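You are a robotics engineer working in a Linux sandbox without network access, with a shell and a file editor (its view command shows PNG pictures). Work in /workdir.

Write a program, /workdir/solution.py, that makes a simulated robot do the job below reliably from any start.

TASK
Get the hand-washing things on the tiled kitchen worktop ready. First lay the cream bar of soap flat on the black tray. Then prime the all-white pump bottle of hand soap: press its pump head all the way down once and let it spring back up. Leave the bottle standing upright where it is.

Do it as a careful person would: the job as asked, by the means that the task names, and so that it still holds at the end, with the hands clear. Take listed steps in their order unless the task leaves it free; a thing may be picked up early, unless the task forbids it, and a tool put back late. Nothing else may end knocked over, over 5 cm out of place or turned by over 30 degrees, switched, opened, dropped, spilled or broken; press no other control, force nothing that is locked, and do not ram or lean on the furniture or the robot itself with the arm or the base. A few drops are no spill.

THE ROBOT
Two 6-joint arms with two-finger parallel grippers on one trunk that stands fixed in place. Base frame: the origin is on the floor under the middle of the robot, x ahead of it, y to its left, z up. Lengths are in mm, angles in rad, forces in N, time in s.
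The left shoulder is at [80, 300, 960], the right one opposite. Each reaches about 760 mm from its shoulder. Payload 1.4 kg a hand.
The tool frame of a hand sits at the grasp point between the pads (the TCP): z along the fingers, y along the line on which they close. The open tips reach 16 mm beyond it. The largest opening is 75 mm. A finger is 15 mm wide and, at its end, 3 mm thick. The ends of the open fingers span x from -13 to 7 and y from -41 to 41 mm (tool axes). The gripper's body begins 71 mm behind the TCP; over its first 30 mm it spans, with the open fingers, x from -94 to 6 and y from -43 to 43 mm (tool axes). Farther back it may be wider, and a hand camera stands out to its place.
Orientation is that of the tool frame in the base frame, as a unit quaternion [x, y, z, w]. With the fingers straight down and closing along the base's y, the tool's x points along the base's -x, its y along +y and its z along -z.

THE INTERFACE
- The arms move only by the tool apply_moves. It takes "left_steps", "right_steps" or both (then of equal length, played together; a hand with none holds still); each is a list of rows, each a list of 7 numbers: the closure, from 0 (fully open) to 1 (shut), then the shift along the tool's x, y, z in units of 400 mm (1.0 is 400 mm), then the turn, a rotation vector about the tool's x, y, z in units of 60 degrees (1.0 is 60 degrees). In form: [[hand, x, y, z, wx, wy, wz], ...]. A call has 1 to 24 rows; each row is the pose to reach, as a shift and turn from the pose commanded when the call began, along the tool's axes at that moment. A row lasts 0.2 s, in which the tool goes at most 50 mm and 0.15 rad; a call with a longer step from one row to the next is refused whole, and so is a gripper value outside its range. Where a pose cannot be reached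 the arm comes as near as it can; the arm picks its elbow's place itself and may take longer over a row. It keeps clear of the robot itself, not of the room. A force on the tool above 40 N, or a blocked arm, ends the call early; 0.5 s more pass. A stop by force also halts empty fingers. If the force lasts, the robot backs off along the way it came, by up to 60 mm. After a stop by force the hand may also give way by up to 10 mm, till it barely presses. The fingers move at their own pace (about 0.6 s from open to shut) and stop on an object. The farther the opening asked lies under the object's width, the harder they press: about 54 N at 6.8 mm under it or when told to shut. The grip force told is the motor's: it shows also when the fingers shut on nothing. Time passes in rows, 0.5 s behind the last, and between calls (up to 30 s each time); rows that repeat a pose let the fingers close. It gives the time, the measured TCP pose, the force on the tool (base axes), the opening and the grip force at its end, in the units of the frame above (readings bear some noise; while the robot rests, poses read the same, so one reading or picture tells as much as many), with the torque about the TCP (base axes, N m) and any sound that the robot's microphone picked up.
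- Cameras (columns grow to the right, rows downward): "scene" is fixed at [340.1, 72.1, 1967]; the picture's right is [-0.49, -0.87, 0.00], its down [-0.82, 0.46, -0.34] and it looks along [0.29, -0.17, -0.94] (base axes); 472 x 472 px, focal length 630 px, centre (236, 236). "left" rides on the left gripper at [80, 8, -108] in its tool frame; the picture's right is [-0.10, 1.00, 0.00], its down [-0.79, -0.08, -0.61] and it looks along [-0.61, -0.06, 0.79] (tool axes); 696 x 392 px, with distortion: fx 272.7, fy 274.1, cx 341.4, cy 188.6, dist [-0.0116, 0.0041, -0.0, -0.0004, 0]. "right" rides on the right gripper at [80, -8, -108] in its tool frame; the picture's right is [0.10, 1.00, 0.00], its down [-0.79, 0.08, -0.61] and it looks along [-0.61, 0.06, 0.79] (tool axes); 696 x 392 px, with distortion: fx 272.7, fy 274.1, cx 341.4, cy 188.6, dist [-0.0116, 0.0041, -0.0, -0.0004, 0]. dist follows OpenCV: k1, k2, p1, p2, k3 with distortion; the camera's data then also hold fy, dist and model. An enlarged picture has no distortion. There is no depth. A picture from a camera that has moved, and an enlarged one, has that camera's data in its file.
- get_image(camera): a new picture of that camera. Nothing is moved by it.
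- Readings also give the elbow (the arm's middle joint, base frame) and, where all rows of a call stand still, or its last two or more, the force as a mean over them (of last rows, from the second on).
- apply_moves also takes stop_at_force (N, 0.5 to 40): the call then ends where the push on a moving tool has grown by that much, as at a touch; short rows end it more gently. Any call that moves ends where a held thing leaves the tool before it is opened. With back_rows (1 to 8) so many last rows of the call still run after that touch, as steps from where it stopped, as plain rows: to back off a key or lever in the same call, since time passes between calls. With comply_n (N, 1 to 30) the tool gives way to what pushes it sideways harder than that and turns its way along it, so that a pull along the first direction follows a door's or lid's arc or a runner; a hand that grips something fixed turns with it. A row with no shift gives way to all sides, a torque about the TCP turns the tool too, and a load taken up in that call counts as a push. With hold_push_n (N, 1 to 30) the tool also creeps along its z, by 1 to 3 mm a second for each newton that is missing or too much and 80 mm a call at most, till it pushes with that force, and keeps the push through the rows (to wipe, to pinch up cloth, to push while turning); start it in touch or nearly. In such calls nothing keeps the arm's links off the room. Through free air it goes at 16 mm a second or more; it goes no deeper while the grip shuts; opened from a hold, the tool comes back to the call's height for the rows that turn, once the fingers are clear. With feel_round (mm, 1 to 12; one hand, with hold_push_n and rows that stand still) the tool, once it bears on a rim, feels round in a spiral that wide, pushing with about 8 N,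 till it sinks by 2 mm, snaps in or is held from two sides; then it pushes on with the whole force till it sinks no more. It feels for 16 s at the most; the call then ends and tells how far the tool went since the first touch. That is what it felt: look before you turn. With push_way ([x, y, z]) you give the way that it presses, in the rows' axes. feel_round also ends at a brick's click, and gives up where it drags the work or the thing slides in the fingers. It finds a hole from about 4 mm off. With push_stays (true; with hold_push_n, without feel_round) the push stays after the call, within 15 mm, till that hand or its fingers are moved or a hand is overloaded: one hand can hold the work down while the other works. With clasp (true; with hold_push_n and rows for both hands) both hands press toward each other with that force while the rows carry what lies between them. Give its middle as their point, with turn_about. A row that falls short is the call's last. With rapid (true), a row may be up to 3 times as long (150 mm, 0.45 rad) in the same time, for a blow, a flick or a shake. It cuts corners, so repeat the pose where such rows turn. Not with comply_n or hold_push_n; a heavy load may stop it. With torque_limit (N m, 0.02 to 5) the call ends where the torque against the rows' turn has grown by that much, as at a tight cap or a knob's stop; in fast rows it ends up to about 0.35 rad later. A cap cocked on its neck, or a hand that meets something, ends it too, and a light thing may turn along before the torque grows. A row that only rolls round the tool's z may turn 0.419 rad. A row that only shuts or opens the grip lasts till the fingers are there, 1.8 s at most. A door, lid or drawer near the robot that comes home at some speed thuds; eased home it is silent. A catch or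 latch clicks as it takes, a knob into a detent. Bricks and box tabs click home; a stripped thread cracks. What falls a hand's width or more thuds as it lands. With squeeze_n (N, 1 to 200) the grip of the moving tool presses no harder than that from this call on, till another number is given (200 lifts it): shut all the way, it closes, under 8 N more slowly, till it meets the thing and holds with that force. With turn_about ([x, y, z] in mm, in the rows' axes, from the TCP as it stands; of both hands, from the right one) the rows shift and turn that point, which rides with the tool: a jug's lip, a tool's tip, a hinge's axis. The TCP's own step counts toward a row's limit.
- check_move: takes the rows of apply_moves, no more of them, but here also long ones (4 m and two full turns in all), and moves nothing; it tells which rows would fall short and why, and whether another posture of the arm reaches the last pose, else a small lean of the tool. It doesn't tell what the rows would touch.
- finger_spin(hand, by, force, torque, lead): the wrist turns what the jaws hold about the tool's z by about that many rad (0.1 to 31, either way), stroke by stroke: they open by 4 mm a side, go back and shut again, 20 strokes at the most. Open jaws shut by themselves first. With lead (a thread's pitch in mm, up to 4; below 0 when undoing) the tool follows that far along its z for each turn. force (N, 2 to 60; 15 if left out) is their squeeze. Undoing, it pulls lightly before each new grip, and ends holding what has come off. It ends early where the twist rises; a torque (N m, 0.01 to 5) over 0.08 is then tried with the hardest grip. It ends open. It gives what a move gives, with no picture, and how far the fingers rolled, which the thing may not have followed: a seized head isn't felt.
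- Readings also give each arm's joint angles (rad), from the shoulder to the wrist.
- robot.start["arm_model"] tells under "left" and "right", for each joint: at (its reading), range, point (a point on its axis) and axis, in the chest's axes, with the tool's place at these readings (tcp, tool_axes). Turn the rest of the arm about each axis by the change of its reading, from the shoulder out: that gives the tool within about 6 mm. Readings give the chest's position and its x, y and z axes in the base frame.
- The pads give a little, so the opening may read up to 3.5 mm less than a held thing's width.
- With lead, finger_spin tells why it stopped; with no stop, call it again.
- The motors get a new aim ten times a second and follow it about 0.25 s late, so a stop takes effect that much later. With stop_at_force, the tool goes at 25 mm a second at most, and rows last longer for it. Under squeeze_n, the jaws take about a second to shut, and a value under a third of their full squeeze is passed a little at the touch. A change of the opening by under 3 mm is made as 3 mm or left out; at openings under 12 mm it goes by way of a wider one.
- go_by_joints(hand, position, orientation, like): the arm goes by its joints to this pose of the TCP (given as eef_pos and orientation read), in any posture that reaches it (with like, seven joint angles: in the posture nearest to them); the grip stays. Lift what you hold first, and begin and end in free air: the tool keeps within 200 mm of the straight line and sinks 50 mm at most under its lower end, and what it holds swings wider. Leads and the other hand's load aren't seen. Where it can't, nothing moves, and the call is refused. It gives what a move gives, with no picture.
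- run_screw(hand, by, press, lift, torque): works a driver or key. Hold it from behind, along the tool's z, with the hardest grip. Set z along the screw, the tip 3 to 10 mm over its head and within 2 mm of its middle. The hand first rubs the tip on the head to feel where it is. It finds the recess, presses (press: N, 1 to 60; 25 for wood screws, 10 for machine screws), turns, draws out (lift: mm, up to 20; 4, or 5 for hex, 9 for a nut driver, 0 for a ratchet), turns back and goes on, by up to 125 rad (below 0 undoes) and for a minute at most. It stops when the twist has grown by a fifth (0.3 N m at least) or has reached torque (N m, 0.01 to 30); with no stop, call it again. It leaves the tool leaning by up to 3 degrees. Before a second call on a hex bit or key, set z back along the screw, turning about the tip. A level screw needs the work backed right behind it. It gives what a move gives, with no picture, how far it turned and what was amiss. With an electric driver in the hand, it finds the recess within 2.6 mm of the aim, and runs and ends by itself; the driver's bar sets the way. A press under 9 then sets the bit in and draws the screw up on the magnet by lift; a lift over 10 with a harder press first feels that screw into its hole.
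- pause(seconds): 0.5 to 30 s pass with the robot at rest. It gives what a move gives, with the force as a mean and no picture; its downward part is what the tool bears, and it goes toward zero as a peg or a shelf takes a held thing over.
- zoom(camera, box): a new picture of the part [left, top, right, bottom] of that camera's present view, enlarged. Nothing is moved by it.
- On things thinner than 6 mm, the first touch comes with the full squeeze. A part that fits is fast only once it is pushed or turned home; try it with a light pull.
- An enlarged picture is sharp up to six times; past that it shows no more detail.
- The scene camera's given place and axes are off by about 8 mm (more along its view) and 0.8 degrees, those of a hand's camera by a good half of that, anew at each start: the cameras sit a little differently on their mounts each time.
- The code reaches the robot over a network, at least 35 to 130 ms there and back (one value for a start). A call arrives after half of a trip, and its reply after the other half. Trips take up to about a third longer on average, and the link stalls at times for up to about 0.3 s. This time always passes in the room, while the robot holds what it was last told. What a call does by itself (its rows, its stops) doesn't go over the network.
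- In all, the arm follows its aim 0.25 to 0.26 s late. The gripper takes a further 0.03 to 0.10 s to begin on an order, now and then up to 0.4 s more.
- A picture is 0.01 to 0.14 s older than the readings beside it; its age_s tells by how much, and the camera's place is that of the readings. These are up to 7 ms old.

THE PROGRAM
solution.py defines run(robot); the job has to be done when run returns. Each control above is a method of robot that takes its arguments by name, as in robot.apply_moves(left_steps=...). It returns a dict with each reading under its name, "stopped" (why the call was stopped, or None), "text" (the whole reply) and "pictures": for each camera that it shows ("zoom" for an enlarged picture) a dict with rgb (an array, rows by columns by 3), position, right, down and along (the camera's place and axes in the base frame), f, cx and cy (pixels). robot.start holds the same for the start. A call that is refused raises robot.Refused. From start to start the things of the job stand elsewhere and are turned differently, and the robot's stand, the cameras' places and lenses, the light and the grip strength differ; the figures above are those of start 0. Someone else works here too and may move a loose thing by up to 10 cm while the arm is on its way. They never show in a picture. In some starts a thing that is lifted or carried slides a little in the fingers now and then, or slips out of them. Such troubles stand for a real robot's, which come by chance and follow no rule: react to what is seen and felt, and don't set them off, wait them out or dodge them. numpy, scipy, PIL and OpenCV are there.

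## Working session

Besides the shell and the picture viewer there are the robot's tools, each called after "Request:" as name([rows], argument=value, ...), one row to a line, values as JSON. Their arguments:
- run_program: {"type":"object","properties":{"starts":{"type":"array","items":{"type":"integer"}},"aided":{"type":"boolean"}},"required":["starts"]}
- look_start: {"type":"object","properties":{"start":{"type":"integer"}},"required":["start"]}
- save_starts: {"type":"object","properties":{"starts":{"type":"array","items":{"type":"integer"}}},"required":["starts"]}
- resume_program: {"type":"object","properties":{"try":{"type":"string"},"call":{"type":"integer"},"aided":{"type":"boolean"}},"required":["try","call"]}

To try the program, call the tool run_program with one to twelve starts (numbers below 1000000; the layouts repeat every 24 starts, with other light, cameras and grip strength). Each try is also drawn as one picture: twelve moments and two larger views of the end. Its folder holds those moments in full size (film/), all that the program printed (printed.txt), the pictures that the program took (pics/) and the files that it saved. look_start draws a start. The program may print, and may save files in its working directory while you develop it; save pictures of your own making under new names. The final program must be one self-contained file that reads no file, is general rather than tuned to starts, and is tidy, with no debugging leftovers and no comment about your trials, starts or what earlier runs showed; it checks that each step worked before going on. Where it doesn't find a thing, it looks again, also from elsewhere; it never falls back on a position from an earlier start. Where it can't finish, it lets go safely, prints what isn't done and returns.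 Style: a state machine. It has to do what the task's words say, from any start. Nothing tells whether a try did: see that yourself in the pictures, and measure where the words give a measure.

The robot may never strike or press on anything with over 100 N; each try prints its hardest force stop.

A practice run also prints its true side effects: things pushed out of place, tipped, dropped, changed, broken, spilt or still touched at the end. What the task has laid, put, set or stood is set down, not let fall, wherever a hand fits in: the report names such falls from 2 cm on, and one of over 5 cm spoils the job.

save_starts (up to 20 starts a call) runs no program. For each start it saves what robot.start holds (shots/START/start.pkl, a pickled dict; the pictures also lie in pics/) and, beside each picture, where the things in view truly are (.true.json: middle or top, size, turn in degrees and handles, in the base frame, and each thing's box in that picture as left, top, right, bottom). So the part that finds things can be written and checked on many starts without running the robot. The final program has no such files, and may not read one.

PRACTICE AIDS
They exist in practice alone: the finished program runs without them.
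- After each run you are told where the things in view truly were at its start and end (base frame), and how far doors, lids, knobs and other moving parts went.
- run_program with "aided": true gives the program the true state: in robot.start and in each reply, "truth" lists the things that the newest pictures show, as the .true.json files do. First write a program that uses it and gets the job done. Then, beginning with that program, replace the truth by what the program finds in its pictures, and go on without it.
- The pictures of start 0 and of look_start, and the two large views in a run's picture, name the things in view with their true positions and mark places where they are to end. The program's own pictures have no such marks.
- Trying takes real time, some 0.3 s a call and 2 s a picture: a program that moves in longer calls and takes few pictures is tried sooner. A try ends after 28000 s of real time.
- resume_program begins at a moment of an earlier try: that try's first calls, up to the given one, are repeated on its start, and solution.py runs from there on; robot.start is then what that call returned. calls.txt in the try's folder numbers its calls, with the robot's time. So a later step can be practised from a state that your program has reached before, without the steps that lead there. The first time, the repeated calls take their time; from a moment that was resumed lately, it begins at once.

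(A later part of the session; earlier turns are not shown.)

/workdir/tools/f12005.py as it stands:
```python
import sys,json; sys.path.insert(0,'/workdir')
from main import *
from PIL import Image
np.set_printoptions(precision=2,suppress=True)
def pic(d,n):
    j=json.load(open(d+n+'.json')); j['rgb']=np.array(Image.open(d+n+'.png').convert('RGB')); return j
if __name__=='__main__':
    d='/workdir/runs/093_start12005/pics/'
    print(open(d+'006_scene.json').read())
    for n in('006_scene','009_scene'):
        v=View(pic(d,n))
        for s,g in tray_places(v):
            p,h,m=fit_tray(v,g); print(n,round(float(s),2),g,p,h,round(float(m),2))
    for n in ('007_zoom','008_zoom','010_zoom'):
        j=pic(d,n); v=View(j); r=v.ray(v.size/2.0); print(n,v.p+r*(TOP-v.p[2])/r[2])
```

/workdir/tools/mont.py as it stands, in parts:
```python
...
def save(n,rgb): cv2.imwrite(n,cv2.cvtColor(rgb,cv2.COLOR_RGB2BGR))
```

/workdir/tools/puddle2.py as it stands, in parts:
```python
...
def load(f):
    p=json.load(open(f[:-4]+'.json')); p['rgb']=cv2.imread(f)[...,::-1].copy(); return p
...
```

Request:
run_program(starts=[16800,16801,16802,16803,16804,16805,16806,16807,16808,16809,16810,16811])

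```text
start 16800: the program ran to its end; ended at 246 s after 195 calls; force stops 0; side effects: none; picture: runs/099_start16800/film.png
truly, at the start (base frame, mm): bar of soap middle [654.0, 75.0, 892.0], turned -56.0 degrees; tea tray top [729.0, -204.0, 885.0], turned 86.0 degrees; hand soap pump middle [732.0, -162.0, 1050.0], slid to -0.0 (shut 0.0, open 13.0); left burner knob middle [507.0, -430.0, 780.0], turned to -0.0 degrees (shut 0.0, open 150.0); rear burner knob middle [507.0, -430.0, 700.0], turned to 0.0 degrees (shut 0.0, open 150.0); lacquer tray middle [729.0, -204.0, 889.0], turned 86.0 degrees; hand soap bottle middle [732.0, -154.0, 957.0], turned -3.0 degrees; chopstick drawer middle [702.0, -61.0, 767.0], slid to 0.0 (shut 0.0, open 400.0); right sink cupboard door middle [523.0, 448.0, 505.0], turned to 0.0 degrees (shut 0.0, open 100.0); fish grill drawer middle [602.0, -655.0, 704.0], slid to 0.0 (shut 0.0, open 320.0)
truly, at the end (base frame, mm): bar of soap middle [690.0, -302.0, 897.0], turned -2.0 degrees; tea tray top [729.0, -204.0, 885.0], turned 86.0 degrees; hand soap pump middle [732.0, -162.0, 1050.0], slid to -0.0 (shut 0.0, open 13.0); left burner knob middle [507.0, -430.0, 780.0], turned to -0.0 degrees (shut 0.0, open 150.0); rear burner knob middle [507.0, -430.0, 700.0], turned to 0.0 degrees (shut 0.0, open 150.0); lacquer tray middle [729.0, -204.0, 889.0], turned 86.0 degrees; hand soap bottle middle [733.0, -154.0, 957.0], turned -3.0 degrees
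truly, parts that move: hand soap pump slides from 0 (shut) to 13 (open) mm: -0 at the start, -0 to 2.5 on the way, -0 at the end; left burner knob turns from 0 (shut) to 150 (open) degrees: -0 at the start, -0 to -0 on the way, -0 at the end; rear burner knob turns from 0 (shut) to 150 (open) degrees: 0 at the start, 0 to 0 on the way, 0 at the end; chopstick drawer slides from 0 (shut) to 400 (open) mm: 0 at the start, 0 to 0 on the way, 0 at the end; right sink cupboard door turns from 0 (shut) to 100 (open) degrees: 0 at the start, 0 to 0 on the way, 0 at the end; fish grill drawer slides from 0 (shut) to 320 (open) mm: 0 at the start, 0 to 0 on the way, 0 at the end
pick: the soap has been moved

start 16801: the program ran to its end; ended at 162 s after 142 calls; force stops 0; side effects: none; picture: runs/099_start16801/film.png
truly, at the start (base frame, mm): bar of soap middle [548.0, 132.0, 893.0], turned -11.0 degrees; tea tray top [726.0, -115.0, 885.0], turned -106.0 degrees; hand soap pump middle [715.0, -155.0, 1050.0], slid to -0.0 (shut 0.0, open 13.0); left burner knob middle [507.0, -430.0, 780.0], turned to 0.0 degrees (shut 0.0, open 150.0); rear burner knob middle [507.0, -430.0, 700.0], turned to -0.0 degrees (shut 0.0, open 150.0); hand soap bottle middle [712.0, -163.0, 957.0], turned 164.0 degrees; lacquer tray middle [726.0, -115.0, 889.0], turned -106.0 degrees; chopstick drawer middle [702.0, -61.0, 767.0], slid to 0.0 (shut 0.0, open 400.0); right sink cupboard door middle [523.0, 448.0, 505.0], turned to 0.0 degrees (shut 0.0, open 100.0); fish grill drawer middle [602.0, -655.0, 704.0], slid to 0.0 (shut 0.0, open 320.0)
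truly, at the end (base frame, mm): bar of soap middle [722.0, -42.0, 897.0], turned 10.0 degrees; tea tray top [726.0, -115.0, 885.0], turned -106.0 degrees; hand soap pump middle [715.0, -155.0, 1050.0], slid to -0.0 (shut 0.0, open 13.0); left burner knob middle [507.0, -430.0, 780.0], turned to 0.0 degrees (shut 0.0, open 150.0); rear burner knob middle [507.0, -430.0, 700.0], turned to -0.0 degrees (shut 0.0, open 150.0); hand soap bottle middle [713.0, -163.0, 957.0], turned 164.0 degrees; lacquer tray middle [726.0, -115.0, 889.0], turned -106.0 degrees
truly, parts that move: hand soap pump slides from 0 (shut) to 13 (open) mm: -0 at the start, -0 to 2.4 on the way, -0 at the end; left burner knob turns from 0 (shut) to 150 (open) degrees: 0 at the start, 0 to 0 on the way, 0 at the end; rear burner knob turns from 0 (shut) to 150 (open) degrees: -0 at the start, -0 to -0 on the way, -0 at the end; chopstick drawer slides from 0 (shut) to 400 (open) mm: 0 at the start, 0 to 0 on the way, 0 at the end; right sink cupboard door turns from 0 (shut) to 100 (open) degrees: 0 at the start, 0 to 0 on the way, 0 at the end; fish grill drawer slides from 0 (shut) to 320 (open) mm: 0 at the start, 0 to 0 on the way, 0 at the end

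start 16802: the program ran to its end; ended at 176 s after 139 calls; force stops 0; side effects: none; picture: runs/099_start16802/film.png
truly, at the start (base frame, mm): bar of soap middle [627.0, 86.0, 892.0], turned -134.0 degrees; tea tray top [636.0, -260.0, 886.0], turned -77.0 degrees; hand soap pump middle [646.0, -301.0, 1051.0], slid to -0.0 (shut 0.0, open 13.0); left burner knob middle [507.0, -430.0, 780.0], turned to -0.0 degrees (shut 0.0, open 150.0); lacquer tray middle [636.0, -260.0, 890.0], turned -77.0 degrees; rear burner knob middle [507.0, -430.0, 700.0], turned to -0.0 degrees (shut 0.0, open 150.0); hand soap bottle middle [647.0, -309.0, 957.0], turned -167.0 degrees; chopstick drawer middle [702.0, -61.0, 767.0], slid to 0.0 (shut 0.0, open 400.0); right sink cupboard door middle [523.0, 448.0, 505.0], turned to 0.0 degrees (shut 0.0, open 100.0)
truly, at the end (base frame, mm): bar of soap middle [639.0, -159.0, 898.0], turned -166.0 degrees; tea tray top [636.0, -260.0, 886.0], turned -77.0 degrees; hand soap pump middle [646.0, -301.0, 1051.0], slid to -0.0 (shut 0.0, open 13.0); left burner knob middle [507.0, -430.0, 780.0], turned to -0.0 degrees (shut 0.0, open 150.0); hand soap bottle middle [648.0, -309.0, 957.0], turned -167.0 degrees; lacquer tray middle [636.0, -260.0, 890.0], turned -77.0 degrees; rear burner knob middle [507.0, -430.0, 700.0], turned to -0.0 degrees (shut 0.0, open 150.0)
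truly, parts that move: hand soap pump slides from 0 (shut) to 13 (open) mm: -0 at the start, -0 to 2.4 on the way, -0 at the end; left burner knob turns from 0 (shut) to 150 (open) degrees: -0 at the start, -0 to -0 on the way, -0 at the end; rear burner knob turns from 0 (shut) to 150 (open) degrees: -0 at the start, -0 to -0 on the way, -0 at the end; chopstick drawer slides from 0 (shut) to 400 (open) mm: 0 at the start, 0 to 0 on the way, 0 at the end; right sink cupboard door turns from 0 (shut) to 100 (open) degrees: 0 at the start, 0 to 0 on the way, 0 at the end; fish grill drawer slides from 0 (shut) to 320 (open) mm: 0 at the start, 0 to 0 on the way, 0 at the end; right burner knob turns from 0 (shut) to 150 (open) degrees: -0 at the start, -0 to -0 on the way, -0 at the end

start 16803: the program ran to its end; ended at 175 s after 150 calls; force stops 0; side effects: none; picture: runs/099_start16803/film.png
truly, at the start (base frame, mm): bar of soap middle [633.0, 73.0, 892.0], turned 159.0 degrees; tea tray top [655.0, -214.0, 885.0], turned -99.0 degrees; hand soap pump middle [648.0, -255.0, 1050.0], slid to -0.0 (shut 0.0, open 13.0); left burner knob middle [507.0, -430.0, 780.0], turned to 0.0 degrees (shut 0.0, open 150.0); rear burner knob middle [507.0, -430.0, 700.0], turned to -0.0 degrees (shut 0.0, open 150.0); hand soap bottle middle [647.0, -263.0, 957.0], turned 171.0 degrees; lacquer tray middle [655.0, -214.0, 889.0], turned -99.0 degrees; chopstick drawer middle [702.0, -61.0, 767.0], slid to 0.0 (shut 0.0, open 400.0); right sink cupboard door middle [523.0, 448.0, 505.0], turned to 0.0 degrees (shut 0.0, open 100.0); fish grill drawer middle [602.0, -655.0, 704.0], slid to 0.0 (shut 0.0, open 320.0)
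truly, at the end (base frame, mm): bar of soap middle [644.0, -113.0, 897.0], turned 177.0 degrees; tea tray top [655.0, -214.0, 885.0], turned -99.0 degrees; hand soap pump middle [649.0, -255.0, 1050.0], slid to -0.0 (shut 0.0, open 13.0); left burner knob middle [507.0, -430.0, 780.0], turned to 0.0 degrees (shut 0.0, open 150.0); hand soap bottle middle [648.0, -264.0, 957.0], turned 171.0 degrees; lacquer tray middle [655.0, -214.0, 889.0], turned -99.0 degrees; rear burner knob middle [507.0, -430.0, 700.0], turned to -0.0 degrees (shut 0.0, open 150.0)
truly, parts that move: hand soap pump slides from 0 (shut) to 13 (open) mm: -0 at the start, -0 to 0.9 on the way, -0 at the end; left burner knob turns from 0 (shut) to 150 (open) degrees: 0 at the start, 0 to 0 on the way, 0 at the end; rear burner knob turns from 0 (shut) to 150 (open) degrees: -0 at the start, -0 to -0 on the way, -0 at the end; chopstick drawer slides from 0 (shut) to 400 (open) mm: 0 at the start, 0 to 0 on the way, 0 at the end; right sink cupboard door turns from 0 (shut) to 100 (open) degrees: 0 at the start, 0 to 0 on the way, 0 at the end; fish grill drawer slides from 0 (shut) to 320 (open) mm: 0 at the start, 0 to 0 on the way, 0 at the end

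start 16804: the program ran to its end; ended at 134 s after 121 calls; force stops 0; side effects: none; picture: runs/099_start16804/film.png
truly, at the start (base frame, mm): bar of soap middle [648.0, 49.0, 892.0], turned 23.0 degrees; tea tray top [637.0, -198.0, 886.0], turned -61.0 degrees; hand soap pump middle [658.0, -234.0, 1051.0], slid to -0.0 (shut 0.0, open 13.0); left burner knob middle [507.0, -430.0, 780.0], turned to -0.0 degrees (shut 0.0, open 150.0); rear burner knob middle [507.0, -430.0, 700.0], turned to 0.0 degrees (shut 0.0, open 150.0); lacquer tray middle [637.0, -198.0, 890.0], turned -61.0 degrees; hand soap bottle middle [662.0, -242.0, 957.0], turned -150.0 degrees; chopstick drawer middle [702.0, -61.0, 767.0], slid to 0.0 (shut 0.0, open 400.0); right sink cupboard door middle [523.0, 448.0, 505.0], turned to 0.0 degrees (shut 0.0, open 100.0); fish grill drawer middle [602.0, -655.0, 704.0], slid to 0.0 (shut 0.0, open 320.0)
truly, at the end (base frame, mm): bar of soap middle [622.0, -96.0, 898.0], turned 26.0 degrees; tea tray top [637.0, -198.0, 886.0], turned -61.0 degrees; hand soap pump middle [658.0, -234.0, 1051.0], slid to -0.0 (shut 0.0, open 13.0); left burner knob middle [507.0, -430.0, 780.0], turned to -0.0 degrees (shut 0.0, open 150.0); hand soap bottle middle [662.0, -241.0, 957.0], turned -150.0 degrees; lacquer tray middle [637.0, -198.0, 890.0], turned -61.0 degrees; rear burner knob middle [507.0, -430.0, 700.0], turned to 0.0 degrees (shut 0.0, open 150.0)
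truly, parts that move: hand soap pump slides from 0 (shut) to 13 (open) mm: -0 at the start, -0 to 1.8 on the way, -0 at the end; left burner knob turns from 0 (shut) to 150 (open) degrees: -0 at the start, -0 to -0 on the way, -0 at the end; rear burner knob turns from 0 (shut) to 150 (open) degrees: 0 at the start, 0 to 0 on the way, 0 at the end; chopstick drawer slides from 0 (shut) to 400 (open) mm: 0 at the start, 0 to 0 on the way, 0 at the end; right sink cupboard door turns from 0 (shut) to 100 (open) degrees: 0 at the start, 0 to 0 on the way, 0 at the end; fish grill drawer slides from 0 (shut) to 320 (open) mm: 0 at the start, 0 to 0 on the way, 0 at the end

start 16805: the program ran to its end; ended at 153 s after 135 calls; force stops 0; side effects: none; picture: runs/099_start16805/film.png
truly, at the start (base frame, mm): bar of soap middle [551.0, 111.0, 893.0], turned 147.0 degrees; tea tray top [652.0, -134.0, 886.0], turned 30.0 degrees; hand soap pump middle [689.0, -113.0, 1051.0], slid to -0.0 (shut 0.0, open 13.0); left burner knob middle [507.0, -430.0, 780.0], turned to -0.0 degrees (shut 0.0, open 150.0); rear burner knob middle [507.0, -430.0, 700.0], turned to 0.0 degrees (shut 0.0, open 150.0); lacquer tray middle [652.0, -134.0, 890.0], turned 30.0 degrees; hand soap bottle middle [695.0, -109.0, 957.0], turned -60.0 degrees; chopstick drawer middle [702.0, -61.0, 767.0], slid to 0.0 (shut 0.0, open 400.0); right sink cupboard door middle [523.0, 448.0, 505.0], turned to 0.0 degrees (shut 0.0, open 100.0); fish grill drawer middle [602.0, -655.0, 704.0], slid to 0.0 (shut 0.0, open 320.0)
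truly, at the end (base frame, mm): bar of soap middle [546.0, -153.0, 898.0], turned 130.0 degrees; tea tray top [652.0, -134.0, 886.0], turned 30.0 degrees; hand soap pump middle [689.0, -113.0, 1051.0], slid to -0.0 (shut 0.0, open 13.0); left burner knob middle [507.0, -430.0, 780.0], turned to -0.0 degrees (shut 0.0, open 150.0); rear burner knob middle [507.0, -430.0, 700.0], turned to 0.0 degrees (shut 0.0, open 150.0); lacquer tray middle [652.0, -134.0, 890.0], turned 30.0 degrees; hand soap bottle middle [695.0, -109.0, 957.0], turned -60.0 degrees
truly, parts that move: hand soap pump slides from 0 (shut) to 13 (open) mm: -0 at the start, -0 to 1.9 on the way, -0 at the end; left burner knob turns from 0 (shut) to 150 (open) degrees: -0 at the start, -0 to -0 on the way, -0 at the end; rear burner knob turns from 0 (shut) to 150 (open) degrees: 0 at the start, 0 to 0 on the way, 0 at the end; chopstick drawer slides from 0 (shut) to 400 (open) mm: 0 at the start, 0 to 0 on the way, 0 at the end; right sink cupboard door turns from 0 (shut) to 100 (open) degrees: 0 at the start, 0 to 0 on the way, 0 at the end; fish grill drawer slides from 0 (shut) to 320 (open) mm: 0 at the start, 0 to 0 on the way, 0 at the end
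carry: the left arm stopped in row 8 (left hand): the held thing left the tool; the commanded pose is now the measured one

start 16806: the program ran to its end; ended at 255 s after 191 calls; force stops 0; side effects: none; picture: runs/099_start16806/film.png
truly, at the start (base frame, mm): bar of soap middle [663.0, 4.0, 892.0], turned -63.0 degrees; hand soap pump middle [589.0, -179.0, 1051.0], slid to -0.0 (shut 0.0, open 13.0); left burner knob middle [507.0, -430.0, 780.0], turned to -0.0 degrees (shut 0.0, open 150.0); hand soap bottle middle [580.0, -178.0, 958.0], turned 85.0 degrees; rear burner knob middle [507.0, -430.0, 700.0], turned to -0.0 degrees (shut 0.0, open 150.0); lacquer tray middle [630.0, -183.0, 890.0], turned 175.0 degrees; chopstick drawer middle [702.0, -61.0, 767.0], slid to 0.0 (shut 0.0, open 400.0); right sink cupboard door middle [523.0, 448.0, 505.0], turned to 0.0 degrees (shut 0.0, open 100.0); fish grill drawer middle [602.0, -655.0, 704.0], slid to 0.0 (shut 0.0, open 320.0)
truly, at the end (base frame, mm): bar of soap middle [538.0, -124.0, 898.0], turned -2.0 degrees; hand soap pump middle [589.0, -179.0, 1051.0], slid to -0.0 (shut 0.0, open 13.0); left burner knob middle [507.0, -430.0, 780.0], turned to -0.0 degrees (shut 0.0, open 150.0); hand soap bottle middle [581.0, -178.0, 958.0], turned 85.0 degrees; lacquer tray middle [630.0, -183.0, 890.0], turned 175.0 degrees; rear burner knob middle [507.0, -430.0, 700.0], turned to -0.0 degrees (shut 0.0, open 150.0)
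truly, parts that move: hand soap pump slides from 0 (shut) to 13 (open) mm: -0 at the start, -0 to 2 on the way, -0 at the end; left burner knob turns from 0 (shut) to 150 (open) degrees: -0 at the start, -0 to -0 on the way, -0 at the end; rear burner knob turns from 0 (shut) to 150 (open) degrees: -0 at the start, -0 to -0 on the way, -0 at the end; chopstick drawer slides from 0 (shut) to 400 (open) mm: 0 at the start, 0 to 0 on the way, 0 at the end; right sink cupboard door turns from 0 (shut) to 100 (open) degrees: 0 at the start, 0 to 0 on the way, 0 at the end; fish grill drawer slides from 0 (shut) to 320 (open) mm: 0 at the start, 0 to 0 on the way, 0 at the end
drag: the finger has slipped off the soap

start 16807: the program ran to its end; ended at 113 s after 112 calls; force stops 0; side effects: none; picture: runs/099_start16807/film.png
truly, at the start (base frame, mm): bar of soap middle [662.0, 118.0, 892.0], turned -5.0 degrees; tea tray top [701.0, -107.0, 885.0], turned -91.0 degrees; hand soap pump middle [700.0, -149.0, 1050.0], slid to -0.0 (shut 0.0, open 13.0); left burner knob middle [507.0, -430.0, 780.0], turned to -0.0 degrees (shut 0.0, open 150.0); rear burner knob middle [507.0, -430.0, 700.0], turned to -0.0 degrees (shut 0.0, open 150.0); hand soap bottle middle [700.0, -157.0, 957.0], turned 179.0 degrees; lacquer tray middle [701.0, -107.0, 889.0], turned -91.0 degrees; chopstick drawer middle [702.0, -61.0, 767.0], slid to 0.0 (shut 0.0, open 400.0); right sink cupboard door middle [523.0, 448.0, 505.0], turned to 0.0 degrees (shut 0.0, open 100.0); fish grill drawer middle [602.0, -655.0, 704.0], slid to 0.0 (shut 0.0, open 320.0)
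truly, at the end (base frame, mm): bar of soap middle [668.0, -15.0, 897.0], turned -27.0 degrees; tea tray top [701.0, -107.0, 885.0], turned -91.0 degrees; hand soap pump middle [700.0, -149.0, 1050.0], slid to -0.0 (shut 0.0, open 13.0); left burner knob middle [507.0, -430.0, 780.0], turned to -0.0 degrees (shut 0.0, open 150.0); rear burner knob middle [507.0, -430.0, 700.0], turned to -0.0 degrees (shut 0.0, open 150.0); hand soap bottle middle [700.0, -157.0, 957.0], turned 179.0 degrees; lacquer tray middle [701.0, -107.0, 889.0], turned -91.0 degrees
truly, parts that move: hand soap pump slides from 0 (shut) to 13 (open) mm: -0 at the start, -0 to 1.3 on the way, -0 at the end; left burner knob turns from 0 (shut) to 150 (open) degrees: -0 at the start, -0 to -0 on the way, -0 at the end; rear burner knob turns from 0 (shut) to 150 (open) degrees: -0 at the start, -0 to -0 on the way, -0 at the end; chopstick drawer slides from 0 (shut) to 400 (open) mm: 0 at the start, 0 to 0 on the way, 0 at the end; right sink cupboard door turns from 0 (shut) to 100 (open) degrees: 0 at the start, 0 to 0 on the way, 0 at the end; fish grill drawer slides from 0 (shut) to 320 (open) mm: 0 at the start, 0 to 0 on the way, 0 at the end

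start 16808: the program ran to its end; ended at 226 s after 177 calls; force stops 0; side effects: none; picture: runs/099_start16808/film.png
truly, at the start (base frame, mm): bar of soap middle [769.0, 171.0, 892.0], turned -94.0 degrees; tea tray top [623.0, -199.0, 886.0], turned -55.0 degrees; hand soap pump middle [648.0, -233.0, 1051.0], slid to -0.0 (shut 0.0, open 13.0); left burner knob middle [507.0, -430.0, 780.0], turned to 0.0 degrees (shut 0.0, open 150.0); lacquer tray middle [623.0, -199.0, 890.0], turned -55.0 degrees; rear burner knob middle [507.0, -430.0, 700.0], turned to -0.0 degrees (shut 0.0, open 150.0); hand soap bottle middle [652.0, -240.0, 957.0], turned -145.0 degrees; chopstick drawer middle [702.0, -61.0, 767.0], slid to 0.0 (shut 0.0, open 400.0); right sink cupboard door middle [523.0, 448.0, 505.0], turned to 0.0 degrees (shut 0.0, open 100.0); fish grill drawer middle [602.0, -655.0, 704.0], slid to 0.0 (shut 0.0, open 320.0)
truly, at the end (base frame, mm): bar of soap middle [610.0, -94.0, 898.0], turned -137.0 degrees; tea tray top [623.0, -199.0, 886.0], turned -55.0 degrees; hand soap pump middle [648.0, -233.0, 1051.0], slid to -0.0 (shut 0.0, open 13.0); left burner knob middle [507.0, -430.0, 780.0], turned to 0.0 degrees (shut 0.0, open 150.0); hand soap bottle middle [652.0, -240.0, 958.0], turned -145.0 degrees; lacquer tray middle [623.0, -199.0, 890.0], turned -55.0 degrees; rear burner knob middle [507.0, -430.0, 700.0], turned to -0.0 degrees (shut 0.0, open 150.0)
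truly, parts that move: hand soap pump slides from 0 (shut) to 13 (open) mm: -0 at the start, -0 to 1.6 on the way, -0 at the end; left burner knob turns from 0 (shut) to 150 (open) degrees: 0 at the start, 0 to 0 on the way, 0 at the end; rear burner knob turns from 0 (shut) to 150 (open) degrees: -0 at the start, -0 to -0 on the way, -0 at the end; chopstick drawer slides from 0 (shut) to 400 (open) mm: 0 at the start, 0 to 0 on the way, 0 at the end; right sink cupboard door turns from 0 (shut) to 100 (open) degrees: 0 at the start, 0 to 0 on the way, 0 at the end; fish grill drawer slides from 0 (shut) to 320 (open) mm: 0 at the start, 0 to 0 on the way, 0 at the end

start 16809: the program ran to its end; ended at 447 s after 310 calls; force stops 0; side effects: none; picture: runs/099_start16809/film.png
truly, at the start (base frame, mm): bar of soap middle [769.0, -13.0, 892.0], turned -118.0 degrees; tea tray top [644.0, -248.0, 885.0], turned 88.0 degrees; hand soap pump middle [645.0, -206.0, 1050.0], slid to -0.0 (shut 0.0, open 13.0); left burner knob middle [507.0, -430.0, 780.0], turned to 0.0 degrees (shut 0.0, open 150.0); rear burner knob middle [507.0, -430.0, 700.0], turned to -0.0 degrees (shut 0.0, open 150.0); lacquer tray middle [644.0, -248.0, 889.0], turned 88.0 degrees; hand soap bottle middle [645.0, -198.0, 957.0], turned -1.0 degrees; chopstick drawer middle [702.0, -61.0, 767.0], slid to 0.0 (shut 0.0, open 400.0); right sink cupboard door middle [523.0, 448.0, 505.0], turned to 0.0 degrees (shut 0.0, open 100.0); fish grill drawer middle [602.0, -655.0, 704.0], slid to 0.0 (shut 0.0, open 320.0)
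truly, at the end (base frame, mm): bar of soap middle [614.0, -291.0, 897.0], turned -169.0 degrees; tea tray top [641.0, -248.0, 885.0], turned 89.0 degrees; hand soap pump middle [641.0, -206.0, 1050.0], slid to -0.0 (shut 0.0, open 13.0); left burner knob middle [507.0, -430.0, 780.0], turned to 0.0 degrees (shut 0.0, open 150.0); lacquer tray middle [641.0, -248.0, 889.0], turned 89.0 degrees; hand soap bottle middle [642.0, -198.0, 957.0], turned -1.0 degrees; rear burner knob middle [507.0, -430.0, 700.0], turned to -0.0 degrees (shut 0.0, open 150.0)
truly, parts that move: hand soap pump slides from 0 (shut) to 13 (open) mm: -0 at the start, -0 to 2.1 on the way, -0 at the end; left burner knob turns from 0 (shut) to 150 (open) degrees: 0 at the start, 0 to 0 on the way, 0 at the end; rear burner knob turns from 0 (shut) to 150 (open) degrees: -0 at the start, -0 to -0 on the way, -0 at the end; chopstick drawer slides from 0 (shut) to 400 (open) mm: 0 at the start, 0 to 0 on the way, 0 at the end; right sink cupboard door turns from 0 (shut) to 100 (open) degrees: 0 at the start, 0 to 0 on the way, 0 at the end; fish grill drawer slides from 0 (shut) to 320 (open) mm: 0 at the start, 0 to 0 on the way, 0 at the end
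drag: the finger has slipped off the soap
drag: the finger has slipped off the soap
drag: the finger has slipped off the soap
drag: the finger has slipped off the soap

start 16810: the program ran to its end; ended at 260 s after 206 calls; force stops 0; side effects: none; picture: runs/099_start16810/film.png
truly, at the start (base frame, mm): bar of soap middle [688.0, 63.0, 892.0], turned 122.0 degrees; hand soap pump middle [657.0, -245.0, 1050.0], slid to -0.0 (shut 0.0, open 13.0); left burner knob middle [507.0, -430.0, 780.0], turned to -0.0 degrees (shut 0.0, open 150.0); rear burner knob middle [507.0, -430.0, 700.0], turned to -0.0 degrees (shut 0.0, open 150.0); hand soap bottle middle [654.0, -237.0, 957.0], turned 21.0 degrees; lacquer tray middle [672.0, -284.0, 889.0], turned 111.0 degrees; chopstick drawer middle [702.0, -61.0, 767.0], slid to 0.0 (shut 0.0, open 400.0); right sink cupboard door middle [523.0, 448.0, 505.0], turned to 0.0 degrees (shut 0.0, open 100.0); fish grill drawer middle [602.0, -655.0, 704.0], slid to 0.0 (shut 0.0, open 320.0)
truly, at the end (base frame, mm): bar of soap middle [667.0, -358.0, 897.0], turned -155.0 degrees; tea tray top [672.0, -284.0, 885.0], turned 111.0 degrees; hand soap pump middle [657.0, -245.0, 1050.0], slid to -0.0 (shut 0.0, open 13.0); left burner knob middle [507.0, -430.0, 780.0], turned to -0.0 degrees (shut 0.0, open 150.0); hand soap bottle middle [654.0, -237.0, 957.0], turned 21.0 degrees; lacquer tray middle [672.0, -284.0, 889.0], turned 111.0 degrees; rear burner knob middle [507.0, -430.0, 700.0], turned to -0.0 degrees (shut 0.0, open 150.0)
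truly, parts that move: hand soap pump slides from 0 (shut) to 13 (open) mm: -0 at the start, -0 to 1.6 on the way, -0 at the end; left burner knob turns from 0 (shut) to 150 (open) degrees: -0 at the start, -0 to -0 on the way, -0 at the end; rear burner knob turns from 0 (shut) to 150 (open) degrees: -0 at the start, -0 to -0 on the way, -0 at the end; chopstick drawer slides from 0 (shut) to 400 (open) mm: 0 at the start, 0 to 0 on the way, 0 at the end; right sink cupboard door turns from 0 (shut) to 100 (open) degrees: 0 at the start, 0 to 0 on the way, 0 at the end; fish grill drawer slides from 0 (shut) to 320 (open) mm: 0 at the start, 0 to 0 on the way, 0 at the end
pick: the soap has been moved

start 16811: the program ran to its end; ended at 218 s after 177 calls; force stops 0; side effects: none; picture: runs/099_start16811/film.png
truly, at the start (base frame, mm): bar of soap middle [679.0, 39.0, 892.0], turned 127.0 degrees; tea tray top [636.0, -213.0, 886.0], turned -6.0 degrees; hand soap pump middle [678.0, -218.0, 1051.0], slid to -0.0 (shut 0.0, open 13.0); left burner knob middle [507.0, -430.0, 780.0], turned to 0.0 degrees (shut 0.0, open 150.0); rear burner knob middle [507.0, -430.0, 700.0], turned to -0.0 degrees (shut 0.0, open 150.0); lacquer tray middle [636.0, -213.0, 890.0], turned -6.0 degrees; hand soap bottle middle [686.0, -219.0, 957.0], turned -96.0 degrees; chopstick drawer middle [702.0, -61.0, 767.0], slid to 0.0 (shut 0.0, open 400.0); right sink cupboard door middle [523.0, 448.0, 505.0], turned to 0.0 degrees (shut 0.0, open 100.0); fish grill drawer middle [602.0, -655.0, 704.0], slid to 0.0 (shut 0.0, open 320.0)
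truly, at the end (base frame, mm): bar of soap middle [575.0, -159.0, 898.0], turned 166.0 degrees; tea tray top [636.0, -213.0, 886.0], turned -6.0 degrees; hand soap pump middle [678.0, -218.0, 1051.0], slid to -0.0 (shut 0.0, open 13.0); left burner knob middle [507.0, -430.0, 780.0], turned to 0.0 degrees (shut 0.0, open 150.0); lacquer tray middle [636.0, -213.0, 890.0], turned -6.0 degrees; rear burner knob middle [507.0, -430.0, 700.0], turned to -0.0 degrees (shut 0.0, open 150.0); hand soap bottle middle [686.0, -219.0, 957.0], turned -96.0 degrees
truly, parts that move: hand soap pump slides from 0 (shut) to 13 (open) mm: -0 at the start, -0 to 1.8 on the way, -0 at the end; left burner knob turns from 0 (shut) to 150 (open) degrees: 0 at the start, 0 to 0 on the way, 0 at the end; rear burner knob turns from 0 (shut) to 150 (open) degrees: -0 at the start, -0 to -0 on the way, -0 at the end; chopstick drawer slides from 0 (shut) to 400 (open) mm: 0 at the start, 0 to 0 on the way, 0 at the end; right sink cupboard door turns from 0 (shut) to 100 (open) degrees: 0 at the start, 0 to 0 on the way, 0 at the end; fish grill drawer slides from 0 (shut) to 320 (open) mm: 0 at the start, 0 to 0 on the way, 0 at the end
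```

```bash
cd /workdir && cat tools/puddle2.py | head -60; head -30 exp_hold.py; for f in exp_force exp_stair exp_step exp_top exp_full exp_limit exp_need exp_need2 exp_peak exp_sat exp_drip; do echo "== $f"; head -4 $f.py | cut -c1-200; done
```

```text
"""Puddle under the spout: after minus before, from a run's own overhead pictures."""
import sys,json,glob,pickle; sys.path[:0]=['/workdir','/workdir/tools']
from main import *; from mont import *
HALF,STEP=80,0.6
def load(f):
    p=json.load(open(f[:-4]+'.json')); p['rgb']=cv2.imread(f)[...,::-1].copy(); return p
def grid(c):
    a=np.arange(-HALF,HALF,STEP); x,y=np.meshgrid(a,a,indexing='ij'); return np.dstack([c[0]-x,c[1]-y,np.full(x.shape,TRAY_FLOOR)])
def plan(ps,c):
    G=grid(c); S=0;W=0
    for p in ps:
        v=View(p); uv=v.project(G); ok=v.shows(uv)
        if ok.mean()<0.98: continue
        w=v.scale(G[0,0])**2; im=sample(p['rgb'].astype(np.float32),uv); S=S+w*im/np.median(im); W+=w
    return S/W
def places(ps):
    v=View(ps[0]); tray=max((fit_tray(v,g) for _,g in tray_places(v)),key=lambda f:f[2])[0]
    vs=[View(p) for p in ps[1:]]; big=[x for x in vs if x.shows(x.project(np.r_[tray[:2],TOP]))]
    best=(0,None)
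    for _,g in bottle_places(min(big,key=lambda x:abs(x.focal[0]-1000)),tray):
        near=[x for x in vs if x.shows(x.project(np.array([[*g[:2],TOP],[*g[:2],TOP+175]]))).all()]
        if not near: continue
        pl,m=fit_bottle(max(near,key=lambda x:x.focal[0]),tray,g)
        if m>best[0]: best=(m,pl)
    return tray,best[1]
def pair(d):
    fs=sorted(glob.glob(d+'/pics/*.png')); sc=[i for i,f in enumerate(fs) if 'scene' in f]
    after=[load(f) for f in fs[sc[-1]:] if 'scene' in f or 'zoom' in f]
    before=[load(f) for f in fs[sc[-2]:sc[-2]+len(after)] if 'scene' in f or 'zoom' in f]
    tray,b=places(after); c=b[:2]
    return plan(before[1:],c),plan(after[1:],c),b,c,View(after[0])
if __name__=='__main__':
    out={}
    for r in sys.argv[1:]:
        for d in sorted(glob.glob(f'/workdir/runs/{r}_*')):
            try: out[d[-4:]]=pair(d); print(d,out[d[-4:]][2])
            except Exception as e: print(d,'fail',repr(e))
    pickle.dump(out,open('/workdir/tools/puddles.pkl','wb'))
    ims=[np.clip(128+(a-b)*500,0,255).astype(np.uint8) for b,a,*_ in out.values()]
    save('/workdir/view/puddle.png',mont(ims,6,list(out)))
import sys
sys.path.insert(0,'/workdir')
import dev,main
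from main import *
def exp(robot):
    J=Job(robot); J.prepare(); J.survey(); J.calibrate(); J.survey(); J.aim()
    arm,head=J.arm,J.pump.head; k=arm.kinematics
    side=np.sign(J.goal[3]-k.bearing(head)) or 1
    swing,tilt,beyond=combinations(side*np.arange(50,90,1),np.arange(88,95,2),[26,30])
    contact=np.c_[np.full(len(tilt),UNDERSIDE),0*tilt,TIP[2]-beyond]
    heading=k.bearing(head)+swing*DEG
    poses=poses_at(head+apply(attitude(heading,tilt*DEG),TIP-contact),heading,tilt*DEG)
    q=arm.readings(poses); ok=(k.slack(q)>0.04)&(J.layout.clearance(arm,raised(poses,-13),hand_balls(8),['pump'])>0)
    w=np.where(ok,np.abs(k.give(q,1.0,contact)).max(1),9); i=w.argmin()
    dev.say('plan',swing[i],tilt[i],beyond[i],0.15/w[i],np.degrees(q[i]))
    J.goal=poses[i]-np.r_[head,0,0,0]
    arm.move(J.over_pump(0,18),stride=10); arm.settle(J.over_pump(0,18),3); J.pump.sight(arm.picture())
    J.touch(); touch,contact=arm.pose(),J.pump.contact
    for F in (5,8,11,13,15,17,19,21,23):
        sunk=arm.readings(raised(touch,-min(F-TOUCH_FORCE,PUMP_STROKE-1)))
        aim=sunk+k.give(sunk,-F,contact)
        stopped=arm.send(np.linspace(arm.aim,aim,4)[[1,2,3,3,3]])
        r=robot.last; T=robot.truth
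        dev.say('HOLD F',F,'pump',T['hand soap pump']['now'],'tilt',T['hand soap bottle']['tilt'],'dz %.1f'%(arm.pose()-touch)[2],'force',r[arm.hand+'_force'],'err',np.round(arm.aim-arm.q,3).tolist(),(stopped or '')[:40])
        if stopped: break
    if not stopped: arm.bear_down(touch,TOUCH_FORCE,8)
    arm.rise(raised(touch,25))
def run(robot):
    dev.run(robot,exp)
== exp_force
import sys
sys.path.insert(0,'/workdir')
import dev,main
from main import *
== exp_stair
import sys
sys.path.insert(0,'/workdir')
import dev,main
from main import *
== exp_step
import sys
sys.path.insert(0,'/workdir')
import dev,main,pickle
from main import *
== exp_top
import sys
sys.path.insert(0,'/workdir')
import dev,main,pickle
from main import *
== exp_full
"""Practice only: one slow stroke in static steps of known depth, with many pictures of the tray at each."""
import sys
sys.path.insert(0,'/workdir')
import dev,main,pickle
== exp_limit
"""Practice only: the program's stroke at several levels of steady force."""
import sys
sys.path.insert(0,'/workdir')
import dev,main
== exp_need
import sys
sys.path.insert(0,'/workdir')
import dev,main,pickle
from main import *
== exp_need2
"""Practice only: the pump's force law from light static holds, and the force of the program's stroke."""
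import sys
sys.path.insert(0,'/workdir')
import dev,main,pickle
== exp_peak
import sys
sys.path.insert(0,'/workdir')
import dev,main
from main import *
== exp_sat
"""Practice only: one stroke at a share of the program's force, with many pictures of the tray before and after."""
import sys
sys.path.insert(0,'/workdir')
import dev,main,pickle
== exp_drip
"""Practice only: the puddle after static holds of known depth."""
import sys
sys.path.insert(0,'/workdir')
import dev,main,pickle
```

```bash
cd /workdir && python3 - <<'E'
import glob,json,pickle,numpy as np
from PIL import Image,ImageDraw
import sys; sys.path[:0]=['/workdir','/workdir/tools']
from f12005 import pic
from main import View
LAY=pickle.load(open('tools/layouts.pkl','rb'))
ims=[]
for d in sorted(glob.glob('runs/099_*')):
    s=int(d.split('start')[1]); fs=sorted(glob.glob(d+'/pics/*.png'),key=lambda f:int(f.split('/')[-1].split('_')[0]))
    k=max(i for i,f in enumerate(fs) if 'scene' in f)
    a=Image.open(fs[k+1]).convert('RGB').resize((400,400),Image.LANCZOS); ImageDraw.Draw(a).text((4,4),str(s),fill=(255,0,0)); ims.append(a)
im=Image.new('RGB',(1600,1200))
for i,a in enumerate(ims): im.paste(a,((i%4)*400,(i//4)*400))
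im.save('view/end099.png')
E
```

```text
(no output)
```

View /workdir/view/end099.png

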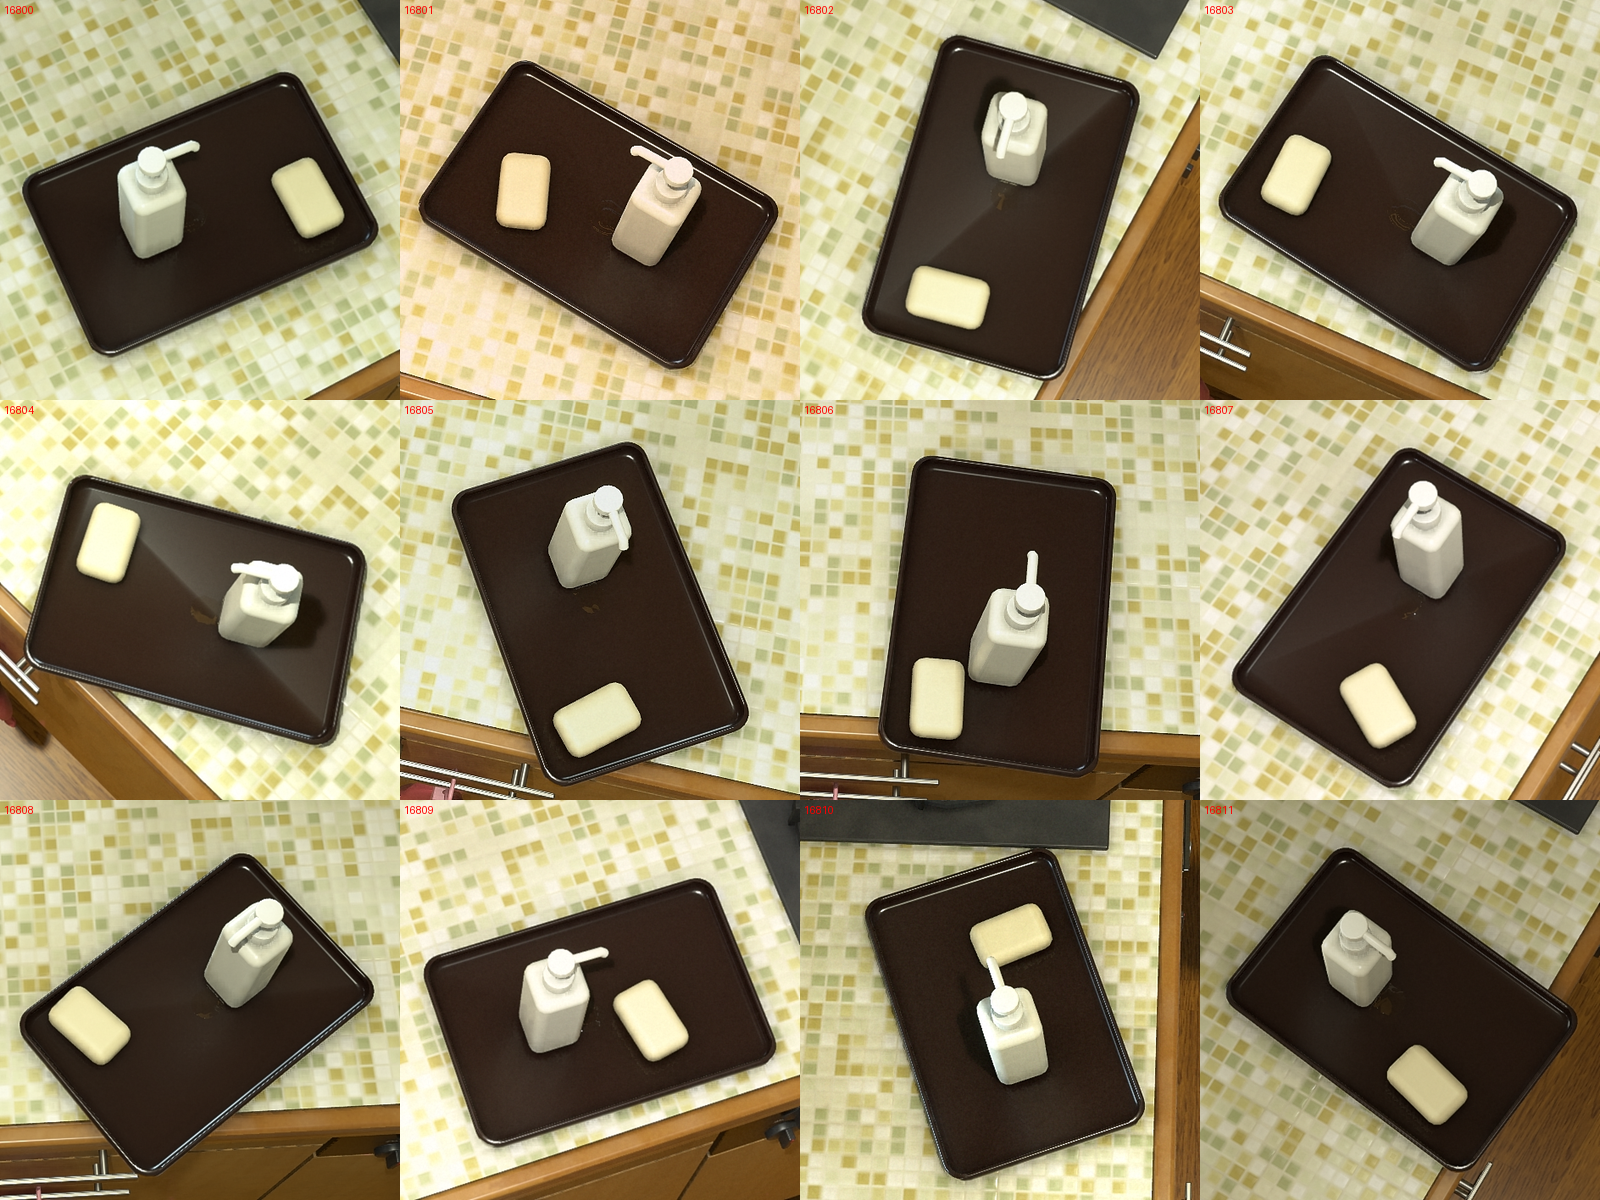

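```bash
cd /workdir && grep -ln "hold_push_n" *.py tools/*.py runs/*/solution.py 2>/dev/null | tr '\n' ' '; echo; grep -n "hold_push_n\|push_stays" exp_*.py tools/*.py xp.py | cut -c1-220; echo; python3 - <<'E'
import pickle,glob
for f in sorted(glob.glob('/workdir/runs/0[0-4]*/log.pkl')):
    try: L=pickle.load(open(f,'rb'))
    except Exception as e: continue
    for e in L:
        try:
            if e[0]=='call' and 'hold_push_n' in e[2]:
                r=e[3]; h='left' if 'left_steps' in e[2] else 'right'
                T={t['name']:t for t in r.get('truth') or []}
                print(f.split('/')[-2],{k:v for k,v in e[2].items() if 'steps' not in k},len(e[2][h+'_steps']),'F',r[h+'_force'],'pump',T.get('hand soap pump',{}).get('now'),(r['stopped'] or '')[:70])
        except Exception as x: pass
E
```

```text
tools/blk4.py tools/blk5.py runs/008_start0/solution.py runs/011_start0/solution.py runs/026_start0/solution.py 
tools/blk4.py:22:            if call[2].get('hold_push_n') or call[2].get('stop_at_force'): continue
tools/blk5.py:4:# all calls with hold_push_n / stop_at_force in the logs
tools/blk5.py:10:        if e[0]=='call' and (e[2].get('hold_push_n') or e[2].get('stop_at_force')):
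tools/blk5.py:12:            if e[2].get('hold_push_n') and n<3:

026_start0 {'hold_push_n': 4.5, 'push_way': [0.9524049359232786, 0.02796423332292656, 0.3035503906827276], 'push_stays': True} 7 F [8.1, 1.2, 6.3] pump 2.8 
026_start0 {'hold_push_n': 8, 'push_way': [0.9524049359232786, 0.02796423332292656, 0.3035503906827276], 'push_stays': True} 7 F [2.3, 0.2, 1.8] pump -0.0 stopped in row 7 (right hand): the arm was blocked (hand on something 
026_start0 {'hold_push_n': 8, 'push_way': [0.9524049359232786, 0.02796423332292656, 0.3035503906827276]} 7 F [3.3, 0.4, 1.0] pump -0.0 stopped in row 7 (right hand): the arm was blocked (hand on something 
```

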